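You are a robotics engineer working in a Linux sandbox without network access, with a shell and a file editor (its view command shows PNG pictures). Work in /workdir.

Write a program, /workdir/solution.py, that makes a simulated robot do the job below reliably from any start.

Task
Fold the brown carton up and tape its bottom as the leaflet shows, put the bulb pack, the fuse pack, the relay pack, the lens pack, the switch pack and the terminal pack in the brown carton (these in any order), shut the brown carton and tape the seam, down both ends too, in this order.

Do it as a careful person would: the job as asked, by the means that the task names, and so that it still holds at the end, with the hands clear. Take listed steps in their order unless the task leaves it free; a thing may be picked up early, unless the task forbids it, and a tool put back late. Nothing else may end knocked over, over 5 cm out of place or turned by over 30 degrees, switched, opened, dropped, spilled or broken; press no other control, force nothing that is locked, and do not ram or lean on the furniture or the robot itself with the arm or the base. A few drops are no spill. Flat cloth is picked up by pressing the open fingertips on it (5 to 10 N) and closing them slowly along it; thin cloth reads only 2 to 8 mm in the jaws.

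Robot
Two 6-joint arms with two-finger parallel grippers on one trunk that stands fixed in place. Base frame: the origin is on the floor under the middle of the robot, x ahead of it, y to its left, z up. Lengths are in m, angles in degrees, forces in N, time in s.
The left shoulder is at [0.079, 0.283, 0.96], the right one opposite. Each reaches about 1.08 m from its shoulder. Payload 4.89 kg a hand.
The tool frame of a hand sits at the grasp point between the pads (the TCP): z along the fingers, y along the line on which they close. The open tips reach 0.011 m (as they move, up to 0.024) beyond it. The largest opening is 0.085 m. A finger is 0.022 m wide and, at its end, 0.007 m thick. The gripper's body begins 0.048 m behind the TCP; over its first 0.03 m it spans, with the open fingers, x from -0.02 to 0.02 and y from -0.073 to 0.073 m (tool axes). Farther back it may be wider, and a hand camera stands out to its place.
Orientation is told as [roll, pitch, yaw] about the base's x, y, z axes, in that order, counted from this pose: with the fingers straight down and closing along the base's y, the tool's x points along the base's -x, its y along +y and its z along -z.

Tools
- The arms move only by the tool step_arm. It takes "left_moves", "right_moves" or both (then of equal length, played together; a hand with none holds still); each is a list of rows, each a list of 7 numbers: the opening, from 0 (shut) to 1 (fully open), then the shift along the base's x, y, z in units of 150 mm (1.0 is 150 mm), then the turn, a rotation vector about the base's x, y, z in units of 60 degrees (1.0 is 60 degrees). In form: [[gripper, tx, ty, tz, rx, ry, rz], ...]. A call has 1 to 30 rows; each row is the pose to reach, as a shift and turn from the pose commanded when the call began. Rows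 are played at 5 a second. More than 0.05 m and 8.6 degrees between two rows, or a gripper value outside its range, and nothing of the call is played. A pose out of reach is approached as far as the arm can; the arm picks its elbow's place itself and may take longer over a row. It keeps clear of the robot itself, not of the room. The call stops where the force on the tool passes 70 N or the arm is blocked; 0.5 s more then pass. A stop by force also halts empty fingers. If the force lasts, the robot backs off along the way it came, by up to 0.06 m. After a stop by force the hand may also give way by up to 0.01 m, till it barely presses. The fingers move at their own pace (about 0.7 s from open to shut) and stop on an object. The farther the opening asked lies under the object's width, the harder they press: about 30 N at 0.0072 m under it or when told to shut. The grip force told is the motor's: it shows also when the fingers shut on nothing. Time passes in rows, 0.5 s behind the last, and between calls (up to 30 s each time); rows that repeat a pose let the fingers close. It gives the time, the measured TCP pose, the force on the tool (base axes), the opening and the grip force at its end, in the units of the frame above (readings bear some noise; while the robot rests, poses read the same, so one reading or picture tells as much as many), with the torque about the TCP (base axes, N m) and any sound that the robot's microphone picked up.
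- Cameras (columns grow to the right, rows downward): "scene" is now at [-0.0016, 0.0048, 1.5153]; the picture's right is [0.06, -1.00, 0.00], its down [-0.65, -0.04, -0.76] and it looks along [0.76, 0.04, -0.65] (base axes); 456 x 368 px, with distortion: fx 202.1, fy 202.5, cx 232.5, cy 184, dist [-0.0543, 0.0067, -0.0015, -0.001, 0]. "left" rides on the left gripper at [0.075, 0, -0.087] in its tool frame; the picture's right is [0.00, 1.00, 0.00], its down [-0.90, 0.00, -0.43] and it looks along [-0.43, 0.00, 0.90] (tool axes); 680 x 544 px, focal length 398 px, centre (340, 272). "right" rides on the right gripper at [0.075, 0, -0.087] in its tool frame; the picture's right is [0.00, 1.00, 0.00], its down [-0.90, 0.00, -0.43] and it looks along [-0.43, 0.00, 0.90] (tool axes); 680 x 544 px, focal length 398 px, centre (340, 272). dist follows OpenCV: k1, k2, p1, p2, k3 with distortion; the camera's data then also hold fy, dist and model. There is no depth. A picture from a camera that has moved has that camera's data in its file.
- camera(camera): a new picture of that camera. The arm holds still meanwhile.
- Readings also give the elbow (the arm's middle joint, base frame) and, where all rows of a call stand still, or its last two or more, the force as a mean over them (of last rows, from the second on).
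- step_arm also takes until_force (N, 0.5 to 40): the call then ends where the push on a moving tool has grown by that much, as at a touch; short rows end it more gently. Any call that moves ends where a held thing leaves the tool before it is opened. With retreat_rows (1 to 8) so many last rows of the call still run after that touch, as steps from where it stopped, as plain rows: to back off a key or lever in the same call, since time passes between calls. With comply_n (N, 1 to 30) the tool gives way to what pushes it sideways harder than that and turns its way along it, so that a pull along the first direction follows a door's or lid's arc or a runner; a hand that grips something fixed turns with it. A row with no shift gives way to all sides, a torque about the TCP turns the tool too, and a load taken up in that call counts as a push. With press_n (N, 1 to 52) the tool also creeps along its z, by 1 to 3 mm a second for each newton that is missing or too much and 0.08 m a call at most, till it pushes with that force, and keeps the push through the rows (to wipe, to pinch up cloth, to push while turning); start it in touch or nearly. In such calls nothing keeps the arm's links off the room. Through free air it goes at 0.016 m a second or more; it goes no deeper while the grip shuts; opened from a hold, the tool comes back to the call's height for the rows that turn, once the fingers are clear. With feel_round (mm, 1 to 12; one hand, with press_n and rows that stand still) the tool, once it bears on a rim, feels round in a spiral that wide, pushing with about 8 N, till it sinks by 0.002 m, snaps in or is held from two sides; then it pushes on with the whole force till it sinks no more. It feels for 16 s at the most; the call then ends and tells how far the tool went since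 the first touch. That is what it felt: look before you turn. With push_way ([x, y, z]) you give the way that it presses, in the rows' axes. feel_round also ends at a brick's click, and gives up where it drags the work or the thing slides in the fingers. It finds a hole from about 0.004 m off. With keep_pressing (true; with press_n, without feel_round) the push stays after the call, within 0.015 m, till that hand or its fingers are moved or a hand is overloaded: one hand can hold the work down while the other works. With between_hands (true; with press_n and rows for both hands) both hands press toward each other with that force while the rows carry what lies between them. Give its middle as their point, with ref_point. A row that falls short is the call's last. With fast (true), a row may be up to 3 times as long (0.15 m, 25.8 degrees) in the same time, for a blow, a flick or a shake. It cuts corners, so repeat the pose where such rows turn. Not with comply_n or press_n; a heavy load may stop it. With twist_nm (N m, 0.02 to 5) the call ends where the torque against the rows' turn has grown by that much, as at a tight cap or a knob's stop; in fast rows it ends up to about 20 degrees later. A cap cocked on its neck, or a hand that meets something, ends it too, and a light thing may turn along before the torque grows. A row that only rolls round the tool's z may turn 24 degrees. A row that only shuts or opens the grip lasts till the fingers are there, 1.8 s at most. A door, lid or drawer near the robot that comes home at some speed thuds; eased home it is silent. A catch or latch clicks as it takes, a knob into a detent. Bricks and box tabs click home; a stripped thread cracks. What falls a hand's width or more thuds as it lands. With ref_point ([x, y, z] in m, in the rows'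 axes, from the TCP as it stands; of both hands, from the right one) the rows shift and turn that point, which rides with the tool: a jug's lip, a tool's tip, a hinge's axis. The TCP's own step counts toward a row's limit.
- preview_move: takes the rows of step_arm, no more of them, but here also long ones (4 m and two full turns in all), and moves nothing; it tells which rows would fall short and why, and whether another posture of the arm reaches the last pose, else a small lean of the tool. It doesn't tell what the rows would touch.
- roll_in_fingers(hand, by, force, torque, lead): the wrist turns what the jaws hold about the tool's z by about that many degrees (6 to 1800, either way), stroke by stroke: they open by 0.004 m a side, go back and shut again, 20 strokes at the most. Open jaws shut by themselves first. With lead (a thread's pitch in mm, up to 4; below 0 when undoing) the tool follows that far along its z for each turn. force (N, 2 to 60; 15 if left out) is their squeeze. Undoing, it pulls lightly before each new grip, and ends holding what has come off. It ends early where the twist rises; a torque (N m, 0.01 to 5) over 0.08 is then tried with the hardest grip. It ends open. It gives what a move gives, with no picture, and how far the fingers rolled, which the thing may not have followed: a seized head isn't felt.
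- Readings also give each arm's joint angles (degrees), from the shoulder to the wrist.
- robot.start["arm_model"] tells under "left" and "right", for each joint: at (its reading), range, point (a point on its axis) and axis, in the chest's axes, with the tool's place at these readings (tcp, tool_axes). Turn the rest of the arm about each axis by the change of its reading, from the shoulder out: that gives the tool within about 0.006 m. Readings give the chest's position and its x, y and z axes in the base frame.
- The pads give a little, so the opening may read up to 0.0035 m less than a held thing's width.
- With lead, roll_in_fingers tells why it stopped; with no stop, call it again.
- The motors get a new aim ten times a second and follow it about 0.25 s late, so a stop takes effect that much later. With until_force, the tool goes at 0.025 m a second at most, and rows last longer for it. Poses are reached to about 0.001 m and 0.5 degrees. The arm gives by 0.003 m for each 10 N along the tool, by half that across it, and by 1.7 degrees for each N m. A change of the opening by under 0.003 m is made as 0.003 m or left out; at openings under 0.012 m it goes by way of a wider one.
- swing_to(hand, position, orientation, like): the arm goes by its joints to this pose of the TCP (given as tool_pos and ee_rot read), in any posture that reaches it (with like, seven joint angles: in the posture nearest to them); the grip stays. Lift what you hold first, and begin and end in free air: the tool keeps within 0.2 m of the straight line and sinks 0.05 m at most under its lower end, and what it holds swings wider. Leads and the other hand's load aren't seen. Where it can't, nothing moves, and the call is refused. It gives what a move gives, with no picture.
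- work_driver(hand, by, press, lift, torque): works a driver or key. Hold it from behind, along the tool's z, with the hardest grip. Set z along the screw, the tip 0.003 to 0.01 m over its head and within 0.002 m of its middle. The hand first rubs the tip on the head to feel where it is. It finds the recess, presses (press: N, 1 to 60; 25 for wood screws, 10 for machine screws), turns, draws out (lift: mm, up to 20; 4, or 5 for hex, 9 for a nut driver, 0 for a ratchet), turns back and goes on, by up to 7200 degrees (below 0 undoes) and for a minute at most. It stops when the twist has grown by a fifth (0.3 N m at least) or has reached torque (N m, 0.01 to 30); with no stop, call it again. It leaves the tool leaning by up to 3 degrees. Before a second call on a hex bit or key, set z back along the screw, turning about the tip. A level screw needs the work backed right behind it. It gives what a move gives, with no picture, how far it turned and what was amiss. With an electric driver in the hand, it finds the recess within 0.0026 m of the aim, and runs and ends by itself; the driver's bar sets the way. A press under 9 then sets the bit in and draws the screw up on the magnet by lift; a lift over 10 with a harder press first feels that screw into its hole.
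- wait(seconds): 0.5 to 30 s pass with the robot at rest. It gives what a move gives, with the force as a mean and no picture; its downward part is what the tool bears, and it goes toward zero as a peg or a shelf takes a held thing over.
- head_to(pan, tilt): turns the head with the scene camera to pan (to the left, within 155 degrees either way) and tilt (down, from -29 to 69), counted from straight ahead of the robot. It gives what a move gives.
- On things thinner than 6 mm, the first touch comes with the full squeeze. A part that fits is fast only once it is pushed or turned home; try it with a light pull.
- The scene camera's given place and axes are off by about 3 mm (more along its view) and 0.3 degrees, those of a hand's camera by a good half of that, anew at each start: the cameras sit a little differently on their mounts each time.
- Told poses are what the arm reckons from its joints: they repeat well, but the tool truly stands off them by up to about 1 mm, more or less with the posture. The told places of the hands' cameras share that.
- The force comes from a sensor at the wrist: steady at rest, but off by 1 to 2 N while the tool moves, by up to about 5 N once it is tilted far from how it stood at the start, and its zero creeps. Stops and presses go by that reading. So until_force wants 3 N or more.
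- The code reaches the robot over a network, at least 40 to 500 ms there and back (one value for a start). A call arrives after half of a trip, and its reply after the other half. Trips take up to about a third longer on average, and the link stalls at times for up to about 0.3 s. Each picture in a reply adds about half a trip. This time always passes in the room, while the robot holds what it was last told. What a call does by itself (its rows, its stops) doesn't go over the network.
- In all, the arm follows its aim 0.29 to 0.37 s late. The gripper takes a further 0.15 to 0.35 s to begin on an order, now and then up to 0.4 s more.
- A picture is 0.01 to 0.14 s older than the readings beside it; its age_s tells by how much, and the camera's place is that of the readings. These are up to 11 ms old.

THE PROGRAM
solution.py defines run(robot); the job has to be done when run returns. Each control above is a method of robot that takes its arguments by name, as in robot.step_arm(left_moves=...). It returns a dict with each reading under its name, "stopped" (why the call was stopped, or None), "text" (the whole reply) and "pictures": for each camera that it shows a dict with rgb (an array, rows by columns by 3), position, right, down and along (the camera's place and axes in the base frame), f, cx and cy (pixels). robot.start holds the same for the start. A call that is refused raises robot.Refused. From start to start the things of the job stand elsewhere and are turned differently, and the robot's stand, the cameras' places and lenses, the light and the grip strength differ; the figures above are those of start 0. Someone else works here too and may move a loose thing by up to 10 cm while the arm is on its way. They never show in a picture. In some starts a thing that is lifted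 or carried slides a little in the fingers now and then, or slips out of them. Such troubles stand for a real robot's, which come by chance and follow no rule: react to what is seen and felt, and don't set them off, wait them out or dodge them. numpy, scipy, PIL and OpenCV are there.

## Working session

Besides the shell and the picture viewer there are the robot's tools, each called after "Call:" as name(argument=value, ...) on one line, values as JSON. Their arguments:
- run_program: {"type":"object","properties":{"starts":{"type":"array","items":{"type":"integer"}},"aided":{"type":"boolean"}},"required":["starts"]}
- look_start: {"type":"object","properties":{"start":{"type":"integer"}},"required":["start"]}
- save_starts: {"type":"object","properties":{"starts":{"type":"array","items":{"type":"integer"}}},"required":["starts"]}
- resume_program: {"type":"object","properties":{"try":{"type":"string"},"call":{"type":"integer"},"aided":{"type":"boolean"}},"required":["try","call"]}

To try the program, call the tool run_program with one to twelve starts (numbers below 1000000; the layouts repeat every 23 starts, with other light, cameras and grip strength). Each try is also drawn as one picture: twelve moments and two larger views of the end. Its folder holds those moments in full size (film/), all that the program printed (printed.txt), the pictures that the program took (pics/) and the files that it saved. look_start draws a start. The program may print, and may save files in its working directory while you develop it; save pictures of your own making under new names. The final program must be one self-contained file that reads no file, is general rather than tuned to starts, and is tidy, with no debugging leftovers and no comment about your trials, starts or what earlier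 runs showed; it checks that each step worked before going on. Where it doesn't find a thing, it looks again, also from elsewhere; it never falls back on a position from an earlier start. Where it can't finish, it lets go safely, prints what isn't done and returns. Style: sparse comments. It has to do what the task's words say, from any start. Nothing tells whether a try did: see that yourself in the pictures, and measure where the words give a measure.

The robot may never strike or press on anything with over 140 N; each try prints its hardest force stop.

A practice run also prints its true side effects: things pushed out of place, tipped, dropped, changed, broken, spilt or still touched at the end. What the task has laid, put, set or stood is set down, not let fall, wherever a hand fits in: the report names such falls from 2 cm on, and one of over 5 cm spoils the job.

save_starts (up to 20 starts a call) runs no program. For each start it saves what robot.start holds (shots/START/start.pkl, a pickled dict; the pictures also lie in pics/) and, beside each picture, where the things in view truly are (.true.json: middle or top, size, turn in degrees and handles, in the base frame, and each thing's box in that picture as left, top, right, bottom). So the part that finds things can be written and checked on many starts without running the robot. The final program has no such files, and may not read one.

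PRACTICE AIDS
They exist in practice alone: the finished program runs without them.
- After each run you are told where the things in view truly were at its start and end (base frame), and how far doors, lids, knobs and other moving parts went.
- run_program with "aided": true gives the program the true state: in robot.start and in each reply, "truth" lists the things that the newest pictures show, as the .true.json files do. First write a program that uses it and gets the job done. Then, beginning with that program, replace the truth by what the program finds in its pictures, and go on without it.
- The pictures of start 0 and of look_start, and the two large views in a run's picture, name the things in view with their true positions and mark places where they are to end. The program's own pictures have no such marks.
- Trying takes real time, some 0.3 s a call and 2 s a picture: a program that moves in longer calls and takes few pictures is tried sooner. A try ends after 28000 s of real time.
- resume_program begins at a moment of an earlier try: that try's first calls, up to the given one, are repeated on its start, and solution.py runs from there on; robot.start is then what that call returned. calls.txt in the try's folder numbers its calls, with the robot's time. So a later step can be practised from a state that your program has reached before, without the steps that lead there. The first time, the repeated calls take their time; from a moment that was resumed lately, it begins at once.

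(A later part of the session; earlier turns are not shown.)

```bash
cd /workdir && wc -l src/* && cat src/e_job.py
```

```text
  345 src/a_geo.py
  346 src/b_see.py
  192 src/c_arms.py
  294 src/d_ways.py
  735 src/e_job.py
   10 src/z_run.py
 1922 total


# ---------------------------------------------------------------- the job

FLIPS = list(itertools.product((1, -1), repeat=2))
OPENINGS = list(itertools.product((20, 28, 36), (0, 10, 20)))
SQUARINGS = [(lean, bend, left, -right) for bend in (0, 20) for lean in (0, 15) for left, right in FLIPS]
SHORT_FOLDS = [(leans, *flips) for leans in ((20, 20), (10, 10), (0, 0), (20, 0)) for flips in FLIPS]
SIDE_HOLDS = [(50,), (58,), (42,)]
TIPPINGS = list(itertools.product((45, 30, 60, 20), (60, 75, 45, 90), (1, -1)))
SHIFTINGS = list(itertools.product(('right', 'left'), (0, 20, -20), (1, -1)))
SURVEYS = [((0.66, 0.06, 1.22, 5), (0.66, -0.44, 1.22, 5)), ((0.68, 0.25, 1.25, 8), (0.68, -0.62, 1.25, 8)),
           ((0.62, -0.05, 1.15, 18), (0.62, -0.35, 1.15, 18))]
VIEWPOINTS = [(swing, slant) for slant in (36, 44, 52) for swing in (12, 25, 0)]
STEEP_VIEWPOINTS = [(swing, slant) for slant in (8, 18, 27) for swing in (12, 0)] + VIEWPOINTS
END_VIEWPOINTS = [(swing, slant) for slant in (46, 38) for swing in (75, 65, 85)]
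SLOTS = [(-1, 1), (-1, -1), (1, 1), (1, -1), (0, 1), (0, -1)]
STOWING_GRIPS = [(1, lean) for lean in (6, -20, 0, 12, -14, -26)]
RELAY_GRIPS = [(across, lean) for lean in (0, 15, 30, -15, 42) for across in (1, 0)]
GUN_LEAN, GUN_SAG = 35, 6
OVERSHEAR = 138
HOLDING, ROLLING = 19, 7.5


def footprint(boxes):
    points, _ = edge_points(boxes, 0.02)
    return np.column_stack([points, np.zeros(len(points))])


def walls(carton):
    return carton.boxes()[::2] if carton.stance in ('inverted', 'upright') else carton.boxes()


def gun_balls(hold):
    return placed(GUN_BALLS, hold.roller - hold.R @ ROLLER, hold.R)


def riding(pack, before, after):
    """A pack in the carton, after that has moved."""
    x, y, _ = after.middle + turn(EZ, after.yaw - before.yaw) @ (pack.middle - before.middle)
    return replace(pack, x=x, y=y, yaw=pack.yaw + after.yaw - before.yaw)


def moved(a, b):
    return math.hypot(a.x - b.x, a.y - b.y) + abs(wrap(a.yaw - b.yaw, 180)) * 0.002


class Job(Arms):
    def __init__(self, robot):
        super().__init__(robot)
        self.white = {}
        self.edge = self.end = self.tray = self.carton = self.gun = self.hold = None
        self.packs, self.packed = {}, {}
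        self.bearers = ()

    # -------------------------------------------------------- what stands where

    def table(self):
        return Box(vec(self.edge + 0.4, -0.4, TABLE - 0.04), np.eye(3), vec(0.4, 1.0, 0.04))

    def things(self, but=None):
        """What stands on the table, apart from the carton and the pack named."""
        boxes = [Box(vec(self.edge + 0.62, -0.4, TABLE), np.eye(3), vec(0.2, 1.0, 0.2))]
        boxes += self.gun.boxes() if self.gun and not self.hold else []
        if self.packs or self.packed:
            return boxes + [self.tray] + [pack.boxes()[0] for name, pack in {**self.packs, **self.packed}.items() if name != but]
        return boxes + [self.tray, self.tray._replace(half=self.tray.half + (-0.02, -0.02, 0.03))]

    def scenery(self, but=None):
        return [self.table()] + self.things(but)

    def on_table(self):
        return (MAP[..., 0] > self.edge + 0.004) & (MAP[..., 0] < self.edge + 0.45) & (MAP[..., 1] < self.end - 0.004)

    def travel(self, h, goal):
        boxes = self.scenery() + self.carton.boxes() if self.carton else [Box(vec(1.0, 0, 0.7), np.eye(3), vec(0.5, 1.5, 0.12))]
        self.move(h, *self.route(h, goal, boxes))

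    def park(self, h):
        self.travel(h, REST[h]._replace(g=self.aim[h].g))

    def arrive(self, ways):
        """Takes the hands to the first poses of their ways; one that is in the other's way makes room first."""
        goals = {h: way[0] for h, way in ways.items()}
        for h, goal in goals.items():
            there = arm_balls(h, joints(h, goal), goal, self.load[h])
            if apart(there, self.balls(OTHER[h])) < 0.03 and math.dist(self.aim[h].p, goal.p) > 0.03:
                self.park(OTHER[h])
            self.travel(h, goal)

    def views(self, *hands):
        views = self.look(*hands)
        for h, view in zip(hands, views):
            if h not in self.white:
                self.white[h] = table_white(view)
            view.balance(self.white[h])
        return views

    def overview(self, poses):
        self.arrive({h: [Pose(vec(x, y, z), leaning(0, lean), 1)] for h, (x, y, z, lean) in zip(SIDE, poses)})
        return self.views(LEFT, RIGHT)

    def survey(self):
        views, carton = [], None
        for poses in SURVEYS:
            views += self.overview(poses)
            self.edge, self.end = find_table(views) or (None, None)
            if self.edge:
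                self.tray = self.tray or find_tray(views, self.on_table())
                self.gun = self.gun or find_gun(views, self.on_table())
                carton = carton or find_flat_carton(views, self.on_table(), self.edge)
            if self.tray and self.gun and carton:
                self.carton = carton
                return
        raise Failed('the carton, the tray or the tape gun was not found')

    def view_of(self, target, viewpoints, distance):
        """Pictures of a place, from viewpoints that the hands have room to take."""
        boxes = self.scenery() + self.carton.boxes()
        resting = {h: [self.aim[h]] for h in SIDE if h not in viewpoints}

        def rate(ways, least):
            room = margin(ways, boxes, least=least)
            return min(room, margin({**ways, **resting}, [], least=least)) if resting else room

        options = itertools.product(*([(h, [viewing(h, target, *o, distance)]) for o in viewpoints[h]] for h in viewpoints))
        self.arrive(choose(map(dict, options), rate, 0.025))
        return self.views(*viewpoints)

    def see_carton(self, free=(), viewpoints=dict.fromkeys(SIDE, VIEWPOINTS), others=()):
        """Measures the carton's place and the angles named in free; searches round, also for the other guesses, if it is not there."""
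        guess = self.carton
        for distance in (0.42, 0.52):
            views = self.view_of(guess.middle + EZ * 0.02, viewpoints, distance)
            found = fit_carton(views, guess, self.edge, 0.02, free)
            if found[1] < 0.65:
                found = max(found, *(search_carton(views, g, self.edge, free) for g in (guess, *others)), key=quality_of)
            if found[1] > 0.55:
                self.carton = found[0]
                self.packed = {name: riding(pack, guess, self.carton) for name, pack in self.packed.items()}
                return views
        raise Failed('the carton was not found')

    def stays(self, hands):
        return outline_fit(self.views(*hands), self.carton, self.edge) > 0.3

    def prepare(self, build, options, work=walls, boxes=None):
        """Chooses a plan, hovers at its start and makes sure that the carton is still where the plan has it."""
        for _ in range(3):
            carton = self.carton
            option = choose(options, lambda o, least: margin(flattened(build(carton, *o)), boxes or self.scenery(),
                                                             work(carton), self.load, least))
            plan = build(carton, *option)
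            self.arrive(plan['hover'])
            if self.stays(plan['hover']):
                return plan
            self.see_carton()
            if moved(carton, self.carton) < 0.008:
                self.arrive(plan['hover'])
                return build(self.carton, *option)
        raise Failed('the carton does not stay in place')

    def pinch(self, *hands):
        self.grip(**dict.fromkeys(hands, 0.0))
        self.check_pinch(*hands)

    def check_pinch(self, *hands):
        if not all(0.001 < self.width(h) < 0.009 for h in hands):
            raise Failed('a flap is not in the fingers')

    # -------------------------------------------------------- folding

    def spots(self, carton, yaws, insets, clear):
        """Places for the carton, as far to the left as the other things allow."""
        things = self.things()
        for inset, yaw in itertools.product(insets, yaws):
            places = (replace(carton, x=self.edge + inset, y=y, yaw=yaw) for y in np.arange(-0.14, -0.5, -0.01))
            yield from itertools.islice((spot for spot in places if gap(footprint(walls(spot)), things) > clear), 1)

    def work_spot(self, stance, clears):
        """Where both arms have room to square, shut and tape the carton."""
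        hold = gun_hold(GUN_LEAN + GUN_SAG)

        def rate(spot, least):
            tasks = [(lambda *o: short_flaps_plan(spot, 125, *o), SHORT_FOLDS, None),
                     (lambda *o: taping_plan(spot, hold, *o), SIDE_HOLDS, None)]
            if stance == 'inverted':
                tasks.append((lambda *o: squaring_plan(sheared(spot), spot, OVERSHEAR, *o), SQUARINGS, None))
            room = 1.0
            for build, options, load in tasks:
                room = min(room, best(options, lambda o, low: margin(flattened(build(*o)), [self.table()], (), load, low), need=least)[1])
                if room <= least:
                    break
            return room

        blank = Carton(0, 0, 0, stance)
        return choose((spot for clear in clears for spot in self.spots(blank, (-48, -54, -42), (0.105, 0.09, 0.078), clear)), rate)

    def draw_carton_near(self):
        """Slides the flat carton to where both hands reach it, if it does not lie there."""
        flat, things = self.carton, self.things()

        def rate(place, least):
            if gap(footprint(blended(flat, place, 0.5).boxes()), things) < min(0.0, gap(footprint(flat.boxes()), things) - 0.001):
                return -1.0
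            return best(OPENINGS, lambda o, low: margin(flattened(opening_plan(place, *o)), things, [self.table()], least=low), 0.008, least)[1]

        if rate(flat, -1.0) < 0.004:
            yaws = np.clip(flat.yaw, -100, -75), -90, -80
            goal = choose((spot for clear in (0.025, 0.012, 0.002) for spot in self.spots(flat, yaws, (0.12, 0.14, 0.1), clear)), rate, 0.008)
            plan = self.prepare(lambda carton: dragging_plan(carton, goal), [()])
            self.do(plan['near'])
            self.do(plan['drag'], step=0.005)
            self.do(plan['leave'])
            self.carton = goal
            self.see_carton()

    def stand_carton(self):
        self.draw_carton_near()
        self.spot = self.work_spot('inverted', (0.03, 0.018))
        plan = self.prepare(opening_plan, OPENINGS, work=lambda flat: [self.table()], boxes=self.things())
        self.do(plan['near'], step=0.02)
        self.do(plan['pin'], step=0.004)
        self.do(plan['scoop'], step=0.003)
        self.do(plan['reach'], step=0.004, angle=3)
        self.pinch(RIGHT)
        self.do(plan['open'], step=0.02)
        self.do(plan['leave'])
        self.check_pinch(RIGHT)
        self.park(LEFT)
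        standing = sheared(self.spot)
        plan = standing_plan(self.aim[RIGHT], standing)
        self.bearers = RIGHT,
        self.do(plan['swing'], step=0.02, angle=5)
        self.check_pinch(RIGHT)
        self.do(plan['stand'], step=0.005)
        self.bearers = ()
        self.grip(right=0.3)
        self.do(plan['leave'])
        self.carton = standing
        self.see_carton(('corner',))

    def square_carton(self):
        for _ in range(3):
            plan = self.prepare(lambda carton, *o: squaring_plan(carton, self.spot, OVERSHEAR, *o), SQUARINGS)
            self.do(plan['reach'], step=0.015, guard=12)
            self.pinch(LEFT, RIGHT)
            self.do(plan['shear'], step=0.02)
            self.do(plan['square'], step=0.02)
            self.grip(left=0.6, right=0.6)
            self.do(plan['leave'])
            self.carton = self.spot
            self.see_carton(('corner', *FLAPS))
            if abs(self.carton.corner - 90) < 6:
                self.carton = replace(self.carton, corner=90)
                return
        raise Failed('the carton does not stay square')

    def fold_short_flaps(self):
        for enough in (57, 50, 45):
            plan = self.prepare(lambda carton, *o: short_flaps_plan(carton, 125, *o), SHORT_FOLDS)
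            self.do(plan['fold'], step=0.02, guard=20)
            self.do(plan['leave'])
            self.carton = replace(self.carton, near=62, far=62)
            self.see_carton(tuple(FLAPS))
            if min(self.carton.near, self.carton.far) > enough:
                return
        raise Failed('the short flaps do not stay down')

    def fold_long_flaps(self):
        """Ends with the left hand holding both flaps shut."""
        plan = self.prepare(long_flaps_plan, [()])
        self.do(plan['reach'], step=0.02)
        self.pinch(LEFT)
        self.do(plan['press'], step=0.02, guard=25)
        self.do(plan['lay'], guard=25)
        self.do(plan['cross'])
        self.do(plan['shut right'], step=0.02, guard=25)
        self.do(plan['ease'])
        self.grip(left=0.25)
        self.do(plan['change'])
        free = self.resting_force(LEFT)
        self.do(plan['shut left'], step=0.015)
        self.do(plan['leave'])
        self.press_on_seam(free)

    def hold_shut(self):
        plan = self.prepare(lambda carton: {'hover': {LEFT: [straddling(carton, 90, 0.04)]}, 'reach': {LEFT: [straddling(carton, 90)]}}, [()])
        free = self.resting_force(LEFT)
        self.do(plan['reach'], step=0.01)
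        self.press_on_seam(free)

    def press_on_seam(self, free):
        self.bear(LEFT, lambda x: {LEFT: [straddling(self.carton, 90, -x)]}, -EZ, HOLDING, free, 0.012)
        self.carton = replace(self.carton, near=90, far=90, left=90, right=90)
        self.see_carton(viewpoints={RIGHT: VIEWPOINTS})

    # -------------------------------------------------------- taping

    def see_gun(self):
        for distance in (0.36, 0.5):
            views = self.view_of(self.gun.middle + heading(self.gun.yaw) * 0.04, {RIGHT: STEEP_VIEWPOINTS}, distance)
            gun, quality = fit_gun(views, self.gun, 0.008)
            gun = gun if quality > 0.8 else find_gun(views, self.on_table())
            print('   gun', fmt(gun), quality)
            if gun:
                self.gun = gun
                return
        raise Failed('the tape gun was not found')

    def take_gun(self):
        for _ in range(3):
            self.see_gun()
            grasp = Pose(self.gun.middle + heading(self.gun.yaw) * 0.045 + EZ * 0.004, leaning(self.gun.yaw, GUN_LEAN), 0.6)
            self.travel(RIGHT, backed(grasp, 0.12))
            quality = fit_gun(self.views(RIGHT), self.gun, 0.003)[1]
            print('   gun', quality)
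            if quality > 0.6:
                break
        else:
            raise Failed('the tape gun does not stay in place')
        self.move(RIGHT, grasp, step=0.02, guard=12)
        self.grip(right=0.0)
        self.check_gun()
        self.hold = gun_hold(GUN_LEAN + GUN_SAG)
< truncated lines 334-433 >
...)

        goal = choose(self.spots(tipped(carton), (-88, -80, -96), (0.1, 0.085, 0.12), 0.03),
                      lambda spot, least: min(options(h, spot, least)[1] for h in (RIGHT, LEFT)))
        ways = {h: options(h, goal, -0.003)[0] for h in SIDE}

        def build(carton, press=0.002):
            return joined(*(tipping_way(carton, goal, h, *ways[h], press) for h in SIDE))

        plan = self.prepare(build, [()], work=lambda carton: [])
        self.do(plan['near'], step=0.02)
        self.wait()
        free, press = self.force(RIGHT) - self.force(LEFT), -0.001
        for _ in range(8):
            plan = build(self.carton, press)
            self.do(plan['squeeze'], step=0.002)
            self.wait()
            squeeze = (self.force(RIGHT) - self.force(LEFT) - free) @ carton.e / 2
            if squeeze > 9:
                break
            press += 0.0015 if squeeze < 5 else 0.001
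        else:
            raise Failed('the hands do not meet the carton')
        self.bearers = LEFT, RIGHT
        self.do(plan['carry'], step=0.015, angle=5)
        self.do(plan['set'], step=0.004)
        self.bearers = ()
        self.do(plan['leave'], step=0.015)
        self.carton = goal
        self.see_carton(others=[carton])

    def turn_over(self):
        while self.carton.stance != 'upright':
            self.tip_carton()

    def shift_carton(self, goal):
        self.park(LEFT)
        plan = self.prepare(lambda carton, *o: shifting_plan(carton, goal, *o), SHIFTINGS)
        self.do(plan['reach'], step=0.015, guard=12)
        self.pinch(RIGHT)
        self.do(plan['slide'], step=0.015, angle=5)
        self.grip(right=0.4)
        self.do(plan['leave'])
        self.carton = replace(self.carton, x=goal.x, y=goal.y, yaw=goal.yaw)
        self.see_carton(tuple(FLAPS))

    def open_wide(self):
        self.spot = self.work_spot('upright', (0.05, 0.035, 0.02))
        if moved(self.carton, self.spot) > 0.015:
            self.shift_carton(self.spot)
        for beyond in (82, 88, 88):
            self.spread_flaps(beyond)
            if max(self.carton.left, self.carton.right) < -26:
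                return
        raise Failed('the long flaps do not stay apart')

    def spread_flaps(self, beyond):
        plan = self.prepare(lambda carton, *o: spreading_plan(carton, beyond, *o), [(20, -1), (20, 1), (35, -1), (35, 1)])
        self.do(plan['spread'], step=0.02, guard=20)
        self.do(plan['leave'])
        self.carton = replace(self.carton, left=46 - beyond, right=46 - beyond)
        self.see_carton(tuple(FLAPS))

    # -------------------------------------------------------- packing

    def floor_at(self, x, y):
        if over(self.carton.inside, vec(x, y)):
            return TABLE + 1.5 * CARD
        return TABLE + 0.004 * over(self.tray, vec(x, y))

    def note_pack(self, name, pack):
        self.packs.pop(name, None)
        self.packed.pop(name, None)
        (self.packed if over(self.carton.inside, pack.middle[:2]) else self.packs)[name] = pack

    def seek_packs(self, names, place):
        """Looks for packs round place, and then all over the work area."""
        names = list(names)
        for name in names:
            self.packed.pop(name, None)
        for target, distance, radius in ((place, 0.3, 0.22), (self.carton.middle, 0.36, 0.2), (place, 0.45, 0.4), (self.carton.middle, 0.5, 0.5)):
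            h = LEFT if target[1] > self.carton.y + 0.1 else RIGHT
            self.park(OTHER[h])
            view, = self.view_of(target, {h: STEEP_VIEWPOINTS}, distance)
            region = self.on_table() & (np.linalg.norm(MAP - target[:2], axis=2) < radius)
            for name in list(names):
                known = [pack.boxes()[0] for other, pack in {**self.packs, **self.packed}.items() if other not in names]
                pack = find_pack(view, name, region, self.floor_at, self.carton.boxes() + self.gun.boxes() + known)
                print('   #%d seek %s' % (self.robot.n, name), pack and pack_error(self.robot.truth, name, pack))
                if pack:
                    self.note_pack(name, pack)
                    names.remove(name)
            if not names:
                return
        raise Failed('the %s pack was not found' % names[0])

    def pack_stays(self, name, h):
        """Measures a pack anew from close by; tells whether it is about where it was thought to be."""
        pack = {**self.packs, **self.packed}[name]
        (view,), hidden = self.views(h), self.things(name) + self.carton.boxes()
        if name in self.packed and bears_label(view, name, pack, hidden):
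            return True
        found, quality = fit_pack(view, name, pack, (0, 90), hidden)
        print('   #%d %s q%.2f' % (self.robot.n, name, quality), found and pack_error(self.robot.truth, name, found))
        if quality > 0.7:
            self.note_pack(name, replace(found, yaw=pack.yaw + wrap(found.yaw - pack.yaw, 180)))
        return quality > 0.7

    def best_half(self, build, boxes, least):
        """Which way round the hand has more room for a plan, and how much."""
        return best((0, 1), lambda half, low: margin(flattened(build(half)), boxes, least=low), need=least)

    def best_transfer(self, h, name, pack, berth, grips, least=-0.003):
        """The hand, the grip and the hand's half turns at both ends that suit a transfer best, with their room."""
        boxes = self.scenery(name)[1:] + self.carton.boxes()
        found, top = None, least
        for grip in grips:
            taken, room = self.best_half(lambda half: fetching_plan(h, pack, *grip, half), boxes, top)
            if taken is not None:
                put, left = self.best_half(lambda half: setting_plan(h, berth, *grip, half), boxes, top)
                if put is not None:
                    found, top = (h, grip, taken, put), min(room, left)
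            if top > 0.008:
                break
        return found, top

    def berth_for(self, name):
        size, others = self.packs[name].size, [pack.boxes()[0] for pack in self.packed.values()]
        floor = [berth_in(self.carton, size, *slot) for slot in SLOTS]
        tops = [berth_in(self.carton, size, 0, row, box.c[2] + box.half[2]) for row in (1, -1, 0) for box in others
                if over(box, self.carton.at(0, 0.033 * row, 0)[:2], -0.008)]
        for berth in floor + tops:
            if gap(footprint(berth.pack.boxes()), others) > -0.002:
                yield berth

    def relay_places(self, name):
        """Free places for a pack, those first that both hands reach most easily."""
        things = self.things(name) + self.carton.boxes()
        places = [vec(self.edge + inset, y, TABLE) for inset in np.arange(0.045, 0.3, 0.02) for y in np.arange(self.gun.y, self.end - 0.05, 0.02)]
        for place in sorted(places, key=lambda p: max(math.dist(p, shoulder(LEFT)) - 0.08, math.dist(p, shoulder(RIGHT)))):
            on_tray = over(self.tray, place[:2], -0.045)
            if gap(vec([*place[:2], TABLE + 0.02 + 0.03 * on_tray, 0.0]), things) > (0.037 if on_tray else 0.04):
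                for yaw in range(0, 180, 15):
                    yield Berth(Pack(*place[:2], yaw, self.floor_at(*place[:2]), self.packs[name].size), EX, 0, 0.05)

    def next_move(self, name):
        """A transfer into the carton, or else one to a place from where the right hand can go on."""
        pack = self.packs[name]
        for berth in self.berth_for(name):
            for h in (RIGHT, LEFT):
                transfer, _ = self.best_transfer(h, name, pack, berth, STOWING_GRIPS)
                if transfer:
                    return berth, transfer
            boxes = self.scenery(name)[1:] + self.carton.boxes()
            grips = [g for g in STOWING_GRIPS if self.best_half(lambda half: setting_plan(RIGHT, berth, *g, half), boxes, -0.003)[0] is not None]
            for relay in self.relay_places(name) if grips else ():
                if any(self.best_half(lambda half: fetching_plan(RIGHT, relay.pack, *g, half), boxes, 0.004)[0] is not None for g in grips):
                    for h in SIDE:
                        transfer, _ = self.best_transfer(h, name, pack, relay, RELAY_GRIPS, 0.001)
                        if transfer:
                            return relay, transfer
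        raise Failed('no hand can take the %s pack to the carton' % name)

    def take_pack(self, name, h, *grip):
        """Tells whether the hand has lifted the pack."""
        pack = self.packs[name]
        self.park(OTHER[h])
        self.arrive(fetching_plan(h, pack, *grip)['hover'])
        if not self.pack_stays(name, h):
            self.seek_packs([name], pack.middle)
            return False
        if moved(pack, self.packs[name]) > 0.04:
            return False
        pack = self.packs[name]
        plan = fetching_plan(h, pack, *grip)
        self.do(plan['hover'])
        if self.play(plan['reach'], step=0.02, guard=10):
            if self.clasp(h, pack.size[grip[0]]):
                self.load[h] = vec([0, 0, 0.02, 0.036])
                self.play(self.gripping(plan['lift']), step=0.015)
                return True
            self.grip(**{h: plan['reach'][h][0].g})
        self.do(plan['hover'])
        return False

    def clasp(self, h, width):
        """Shuts the fingers on a pack no farther than is needed to hold it, since a hard grip crushes it."""
        for under in (0.0013, 0.003, 0.0045):
            self.grip(**{h: (width + 0.004) / SPAN})
            if self.width(h) > width + 0.006:
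                break
            self.grip(**{h: (width - under) / SPAN})
            print('   clasp %.4f %.1f' % (self.width(h), self.squeeze(h)))
            if self.squeeze(h) > 2.5:
                return True
        return False

    def lower_pack(self, h, plan):
        """Takes the held pack to a berth and lets go of it if it gets down there."""
        self.arrive(self.gripping(plan['hover']))
        self.stays([h])
        self.play(self.gripping(plan['sink']), step=0.02, guard=8)
        short = self.pose(h).p[2] - plan['sink'][h][-1].p[2]
        print('   short %.4f %.4f %.1f' % (short, self.width(h), self.squeeze(h)))
        if short > 0.014:
            self.do(self.gripping(plan['hover']), step=0.02)
            return False
        self.grip(**{h: plan['release'][h][0].g})
        self.load[h] = None
        self.do(plan['leave'], step=0.02)
        return True

    def move_pack(self, name):
        berth, (h, grip, taken, put) = self.next_move(name)
        print('   ', name, h, grip, taken, put, fmt(berth.pack), berth.roll)
        if not self.take_pack(name, h, *grip, taken):
            return
        pack = self.packs.pop(name)
        if self.lower_pack(h, setting_plan(h, berth, *grip, put)):
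            self.note_pack(name, berth.pack)
            if not self.pack_stays(name, h):
                self.seek_packs([name], berth.pack.middle)
        elif self.lower_pack(h, setting_plan(h, Berth(pack, EX, 0, 0.05), *grip, taken)):
            self.note_pack(name, pack)
            self.take_stock()
        else:
            raise Failed('there is no place for the %s pack' % name)

    def take_stock(self):
        """Measures the carton anew and makes sure of the packs that are thought to be in it."""
        self.see_carton(tuple(FLAPS))
        self.park(LEFT)
        view, = self.view_of(self.carton.middle, {RIGHT: STEEP_VIEWPOINTS}, 0.3)
        missing = [name for name in PACK_TINTS if name not in self.packs
                   and not (name in self.packed and bears_label(view, name, self.packed[name], self.carton.boxes()))]
        print('   missing', missing)
        if missing:
            self.seek_packs(missing, self.tray.c)

    def pack_up(self):
        self.seek_packs([name for name in PACK_TINTS if name not in self.packed], self.tray.c)
        for _ in range(24):
            if not self.packs:
                self.take_stock()
            if not self.packs:
                return
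            self.move_pack(min(self.packs, key=lambda name: math.dist(self.packs[name].middle, shoulder(RIGHT))))
        raise Failed('the packs do not get into the carton')

    # -------------------------------------------------------- the whole job

    def let_go(self):
        """Sets down what is held and takes the hands up."""
        if self.hold and self.holds_gun():
            self.play({RIGHT: [up(self.aim[RIGHT], 0.1)]}, step=0.015)
            self.put_gun_back()
        bearers = self.bearers or [h for h in SIDE if self.load[h] is not None and not self.hold]
        if bearers:
            depth = min(self.aim[h].p[2] for h in bearers) - TABLE - 0.03
            self.play({h: [up(self.aim[h], -depth)] for h in bearers}, step=0.01, guard=6)
        self.hold, self.bearers, self.load = None, (), dict.fromkeys(SIDE)
        self.grip(**{h: min(1.0, self.width(h) / SPAN + 0.15) for h in SIDE})
        for h in SIDE:
            if self.aim[h].p[2] < TABLE + 0.26:
                pose = backed(self.aim[h], 0.04)
                self.play({h: [pose, up(pose, max(0.0, TABLE + 0.26 - pose.p[2]))]}, step=0.02, guard=25)

    def look_again(self):
        """Finds out how the carton has been left."""
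        carton = self.carton
        if carton and carton.stance in ('flat', 'side'):
            self.see_carton(others=[tipped(carton)] if carton.stance == 'side' else [])
        elif carton:
            self.see_carton(('corner', *FLAPS), others=[replace(carton, near=a, far=a, left=b, right=b) for a, b in ((60, 0), (60, 45), (90, 90))])

    def fold_up(self):
        if not self.carton:
            self.survey()
        if self.carton.stance == 'flat':
            self.stand_carton()
        self.square_carton()

    def withdraw(self):
        self.park(RIGHT)
        self.park(LEFT)

    def work(self):
        """Takes the steps in turn, each up to four times; returns those that are not done and the reason."""
        steps = [('fold the carton up', self.fold_up), ('tape its bottom', self.seal), ('turn it over', self.turn_over),
                 ('open it wide', self.open_wide), ('put the packs in', self.pack_up), ('shut it and tape the seam', self.seal),
                 ('take the hands away', self.withdraw)]
        failures = []
        while steps and len(failures) < 4:
            try:
                if failures:
                    self.let_go()
                    self.look_again()
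                steps[0][1]()
                steps, failures = steps[1:], []
            except (Failed, self.robot.Refused) as failure:
                self.report(failure)
                failures.append(str(failure))
        return [name for name, _ in steps], failures

    def report(self, failure):
        pass


def sheared(spot):
    """How the carton stands, a little short of its spot, before it is squared."""
    return replace(spot, x=spot.x - 0.015 * spot.e[0], y=spot.y - 0.015 * spot.e[1], corner=30)
```

```bash
cd /workdir && sed -n 330,436p src/e_job.py; cat src/z_run.py; cat src/c_arms.py
```

```text
    def holds_gun(self):
        return 0.015 < self.width(RIGHT) < 0.03

    def check_gun(self):
        if not self.holds_gun():
            raise Failed('the tape gun is not in the hand')

    def put_gun_back(self):
        R = turn(EZ, self.gun.yaw) @ self.hold.R.T
        rest = Pose(self.gun.middle + turn(EZ, self.gun.yaw) @ ROLLER - R @ self.hold.roller, R, 0)
        self.travel(RIGHT, up(rest, 0.08))
        self.move(RIGHT, up(rest, 0.02), step=0.02)
        self.move(RIGHT, rest, step=0.004)
        self.grip(right=0.6)
        self.hold = self.load[RIGHT] = None
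        self.move(RIGHT, backed(rest, 0.11, 0.6))

    def bear(self, h, stage, way, force, free, extra):
        """Finds the extra press in a stage that makes a hand push along way with about that force."""
        for _ in range(8):
            self.do(stage(extra), step=0.003)
            missing = force + (self.resting_force(h) - free) @ way
            print('   bear %.4f %.1f' % (extra, force - missing))
            if -0.25 * force < missing < 0.1 * force:
                return extra
            extra += float(np.clip(missing / 1200, -0.004, 0.004))
        raise Failed('the carton is not felt where it should be')

    def resting_force(self, h):
        self.wait()
        return self.force(h)

    def tape_seam(self):
        carton = self.carton
        lean, = choose(SIDE_HOLDS, lambda o, least: margin(flattened(taping_plan(carton, self.hold, *o)), [self.table()], least=least))

        def plan(**press):
            return taping_plan(carton, self.hold, lean, **press)

        empty, = self.views(LEFT)
        self.travel(RIGHT, plan()['show'][RIGHT][0])
        hold = find_roller(*self.views(LEFT), empty, self.pose(RIGHT), self.hold)
        print('   hold', hold and '%.4f %.1f' % (np.linalg.norm(hold.roller), np.degrees(np.arccos(-hold.R[0, 0]))))
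        if not hold:
            raise Failed('the roller of the tape gun was not seen')
        self.hold, self.load[RIGHT] = hold, gun_balls(hold)
        hanging = self.force(RIGHT)
        self.do(plan()['behind'], step=0.02)
        far = self.bear(RIGHT, lambda x: plan(far=x)['far wall'], -carton.e, ROLLING, self.resting_force(RIGHT), -0.003)
        self.do(plan(far=far)['rise'], step=0.005)
        lid = self.bear(RIGHT, lambda x: plan(lid=x)['lid'], -EZ, ROLLING, hanging, 0.0)
        self.do(plan(lid=lid)['first third'], step=0.005)
        self.do(plan()['change'])
        self.bear(LEFT, lambda x: plan(beside=x)['beside'], -EZ, HOLDING, self.resting_force(LEFT), 0.004)
        self.do(plan(lid=lid)['seam'], step=0.006)
        self.do(plan(lid=lid)['corner'], step=0.004)
        free = self.resting_force(RIGHT)
        near = self.bear(RIGHT, lambda x: plan(lid=lid, near=x)['near wall'], carton.e, ROLLING, free, -0.001)
        self.do(plan(near=near)['sink'], step=0.004)
        print('   sunk', (self.resting_force(RIGHT) - free) @ carton.e, self.force(LEFT))
        self.do(plan()['part'], step=0.008)
        self.do(plan()['leave'])

    def seal(self):
        if min(self.carton.left, self.carton.right) > 80:
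            self.hold_shut()
        else:
            if max(self.carton.left, self.carton.right) > 12:
                self.spread_flaps(60)
            self.fold_short_flaps()
            self.fold_long_flaps()
        self.take_gun()
        self.tape_seam()
        self.put_gun_back()
        self.check_tape()

    def check_tape(self):
        views = self.see_carton(viewpoints={LEFT: VIEWPOINTS, RIGHT: END_VIEWPOINTS})
        shares = [tape_share(views, self.carton, k) for k in (-1, 0, 1)]
        print('   tape', shares)
        if min(shares) < 0.7:
            raise Failed('the tape does not lie along the seam and down both ends')

    # -------------------------------------------------------- turning over

    def tip_carton(self):
        carton = self.carton

        def options(h, goal, least):
            def rate(o, low):
                way = tipping_way(carton, goal, h, *o, 0.003)
                return min(margin({h: sum(way.values(), [])}, self.scenery(), least=low),
                           margin({h: way['hover'] + way['near']}, [], carton.boxes()) + 0.005,
                           margin({h: way['leave']}, [], goal.boxes()) + 0.005)
            return best(TIPPINGS, rate, 0.015, least)

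        goal = choose(self.spots(tipped(carton), (-88, -80, -96), (0.1, 0.085, 0.12), 0.03),
                      lambda spot, least: min(options(h, spot, least)[1] for h in (RIGHT, LEFT)))
        ways = {h: options(h, goal, -0.003)[0] for h in SIDE}

        def build(carton, press=0.002):
            return joined(*(tipping_way(carton, goal, h, *ways[h], press) for h in SIDE))

        plan = self.prepare(build, [()], work=lambda carton: [])
        self.do(plan['near'], step=0.02)
        self.wait()


def run(robot):
    job = Job(robot)
    undone, reasons = job.work()
    if undone:
        for ending in (job.let_go, job.withdraw):
            with contextlib.suppress(Failed, robot.Refused):
                ending()
        print('Not done: %s (%s).' % (', '.join(undone), reasons[0]))


# ---------------------------------------------------------------- moving

def between(a, b, step, angle):
    """Poses from a (left out) to b in even steps, with b's opening."""
    swing = Rotation.from_matrix(b.R @ a.R.T).as_rotvec()
    count = max(1, math.ceil(max(math.dist(a.p, b.p) / step, math.degrees(np.linalg.norm(swing)) / angle) - 1e-6))
    return [Pose(a.p + (b.p - a.p) * i / count, Rotation.from_rotvec(swing * i / count).as_matrix() @ a.R, b.g)
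            for i in range(1, count + 1)]


def arm_balls(h, q, pose, load=None, fingers=True):
    parts = [link_balls(h, q), hand_balls(pose, fingers)]
    return np.vstack(parts if load is None else parts + [placed(load, pose.p, pose.R)])


def margin(ways, boxes, work=(), load=None, least=-1.0):
    """The least room that the arms have along their ways; only the fingers may meet the work.

    Gives up as soon as it is below least."""
    room, before = 1.0, {}
    for i in range(max(map(len, ways.values()))):
        arms = []
        for h, way in ways.items():
            pose = way[min(i, len(way) - 1)]
            q = joints(h, pose)
            if q is None or np.abs(q - before.get(h, q)).max() > 170:
                return -1.0
            before[h] = q
            room = min(room, freedom(q))
            if room < least:
                return room
            arms.append(arm_balls(h, q, pose, (load or {}).get(h)))
            room = min(room, gap(arms[-1], boxes), gap(arm_balls(h, q, pose, fingers=False), work))
        if len(arms) == 2:
            room = min(room, apart(*arms) - 0.01)
        if room < least:
            break
    return room


def best(options, rate, enough=0.012, need=-0.003):
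    """The first option that is rated enough, or else the best one, with its rating."""
    found, top = None, need
    for option in options:
        room = rate(option, top)
        if room > top:
            found, top = option, room
            if room >= enough:
                break
    return found, top


def choose(options, rate, enough=0.012, need=-0.003):
    found, _ = best(options, rate, enough, need)
    if found is None:
        raise Failed('there is no room for the arms')
    return found


def raised(q, by):
    return q - vec(0, by, 0, by, 0, 0)


def joint_way(h, stops, g, step=0.04):
    """The joint angles and poses along straight joint moves."""
    way = []
    for a, b in zip(stops, stops[1:]):
        d = np.abs(b - a)
        length = d[0] + d[1] + 0.7 * d[2] + 0.3 * (d[3] + d[4])
        swing = d[0] + abs((b - a) @ vec(0, 1, 1, -1, 0, 0)) + d[4] + d[5]
        count = max(1, math.ceil(max(math.radians(length) * 0.75 / step, swing / 10)))
        way += [a + (b - a) * i / count for i in range(1, count + 1)]
    return [(q, tool_pose(h, q, g)) for q in way]


class Arms:
    """The robot, with the poses last asked of its hands and the balls round what they carry."""

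    def __init__(self, robot):
        self.robot, self.reading = robot, robot.start
        self.aim = {h: self.pose(h) for h in SIDE}
        self.load = dict.fromkeys(SIDE)
        self.heard = []

    def pose(self, h):
        R = Rotation.from_euler('xyz', self.reading[h + '_ee_rot'], degrees=True).as_matrix() @ DOWN
        return Pose(vec(*self.reading[h + '_tool_pos']), R, min(1.0, max(0.0, self.width(h) / SPAN)))

    def width(self, h):
        return self.reading[h + '_gripper_width']

    def squeeze(self, h):
        return self.reading[h + '_gripper_force']

    def force(self, h):
        return vec(*self.reading[h + '_force'])

    def angles(self, h):
        return np.delete(vec(*self.reading[h + '_joint angles']), 2)

    def balls(self, h, loaded=True):
        return arm_balls(h, self.angles(h), self.pose(h), self.load[h] if loaded else None)

    def note(self, reading):
        self.reading = reading
        self.heard += re.findall(r'heard: (.*)', reading['text'])

    def wait(self, seconds=0.5):
        self.note(self.robot.wait(seconds=seconds))

    def play(self, ways, step=0.04, angle=8, guard=None):
        """Plays the hands' ways together, pose by pose; tells whether they got to the end."""
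        rows = {h: [] for h in ways}
        for i in range(max(map(len, ways.values()))):
            pairs = {h: (rows[h][-1] if rows[h] else self.aim[h], way[min(i, len(way) - 1)]) for h, way in ways.items()}
            count = max(len(between(a, b, step, angle)) for a, b in pairs.values())
            for h, (a, b) in pairs.items():
                swing = np.linalg.norm(rotvec(b.R @ a.R.T))
                part = between(a, b, math.dist(a.p, b.p) / count + 1e-9, swing / count + 1e-9)
                rows[h] += part + [b] * (count - len(part))
        done, total = 0, len(next(iter(rows.values())))
        while done < total:
            moves = {h + '_moves': [[float(v) for v in (r.g, *(r.p - self.aim[h].p) / 0.15, *rotvec(r.R @ self.aim[h].R.T) / 60)]
                                    for r in way[done:done + 30]] for h, way in rows.items()}
            self.note(self.robot.step_arm(**moves, **({'until_force': guard} if guard else {})))
            why = self.reading['stopped']
            short = [h for h in ways if re.search(h + ' hand (out of reach|would meet)', self.reading['text'])]
            self.aim.update({h: way[done:done + 30][-1] for h, way in rows.items()})
            for h in SIDE if why else short:
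                self.aim[h] = self.pose(h)._replace(g=self.aim[h].g)
            row = re.search(r'row (\d+)', why or '')
            if row and 'left the tool' in why:
                done += max(1, int(row.group(1)) - 1)
            elif why or short:
                return False
            else:
                done += 30
        return True

    def do(self, ways, **how):
        if not self.play(ways, **how):
            raise Failed(self.reading['stopped'] or 'a hand fell short')

    def move(self, h, *way, **how):
        self.do({h: way}, **how)

    def grip(self, **openings):
        self.play({h: [self.aim[h]._replace(g=g)] * 3 for h, g in openings.items()})

    def gripping(self, ways):
        """The ways with the grips kept as they are."""
        return {h: [pose._replace(g=self.aim[h].g) for pose in way] for h, way in ways.items()}

    def route(self, h, goal, boxes):
        """A way through free air to goal, arching as little as will do."""
        first, last, other = joints(h, self.aim[h]), joints(h, goal), self.balls(OTHER[h])
        if last is None:
            raise Failed('a place is out of reach')
        first = self.angles(h) if first is None else first
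        g = max(goal.g, self.aim[h].g)

        def room(q, pose):
            balls = arm_balls(h, q, pose, self.load[h])
            return min(gap(balls, boxes), apart(balls, other) - 0.01)

        def rate(way, least):
            found = 1.0
            for q, pose in way:
                # close to its ends, a way need not have more room than they have
                slack = max(0.0, *(0.03 - r - 0.25 * math.dist(pose.p, p) for p, r in ends))
                found = min(found, room(q, pose) + slack, 1.0 if (q > LIMITS[:, 0]).all() else -1.0)
                if found < least:
                    break
            return found

        ends = [(pose.p, room(q, pose._replace(g=g))) for q, pose in ((first, self.aim[h]), (last, goal))]
        rest = joints(h, REST[h])
        arches = sorted(itertools.product((0, 5, 10, 17, 26), repeat=2), key=sum)
        stops = ([first] + [raised(first, a)] * (a > 0) + via + [raised(last, b)] * (b > 0) + [last]
                 for via in ([], [raised((first + last) / 2, 20)], [rest]) for a, b in arches)
        way = choose((joint_way(h, s, goal.g) for s in stops), rate, enough=0.027, need=0.008)
        return [pose for _, pose in way[:-1]] + [goal]

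    def look(self, *hands):
        self.wait()
        balls = np.vstack([self.balls(h, loaded=False) for h in SIDE])
        return [View(self.robot.camera(camera=h)['pictures'][h], balls) for h in hands]


REST = {LEFT: Pose(vec(0.58, 0.3, 1.15), DOWN, 1.0), RIGHT: Pose(vec(0.58, -0.55, 1.15), DOWN, 1.0)}
```

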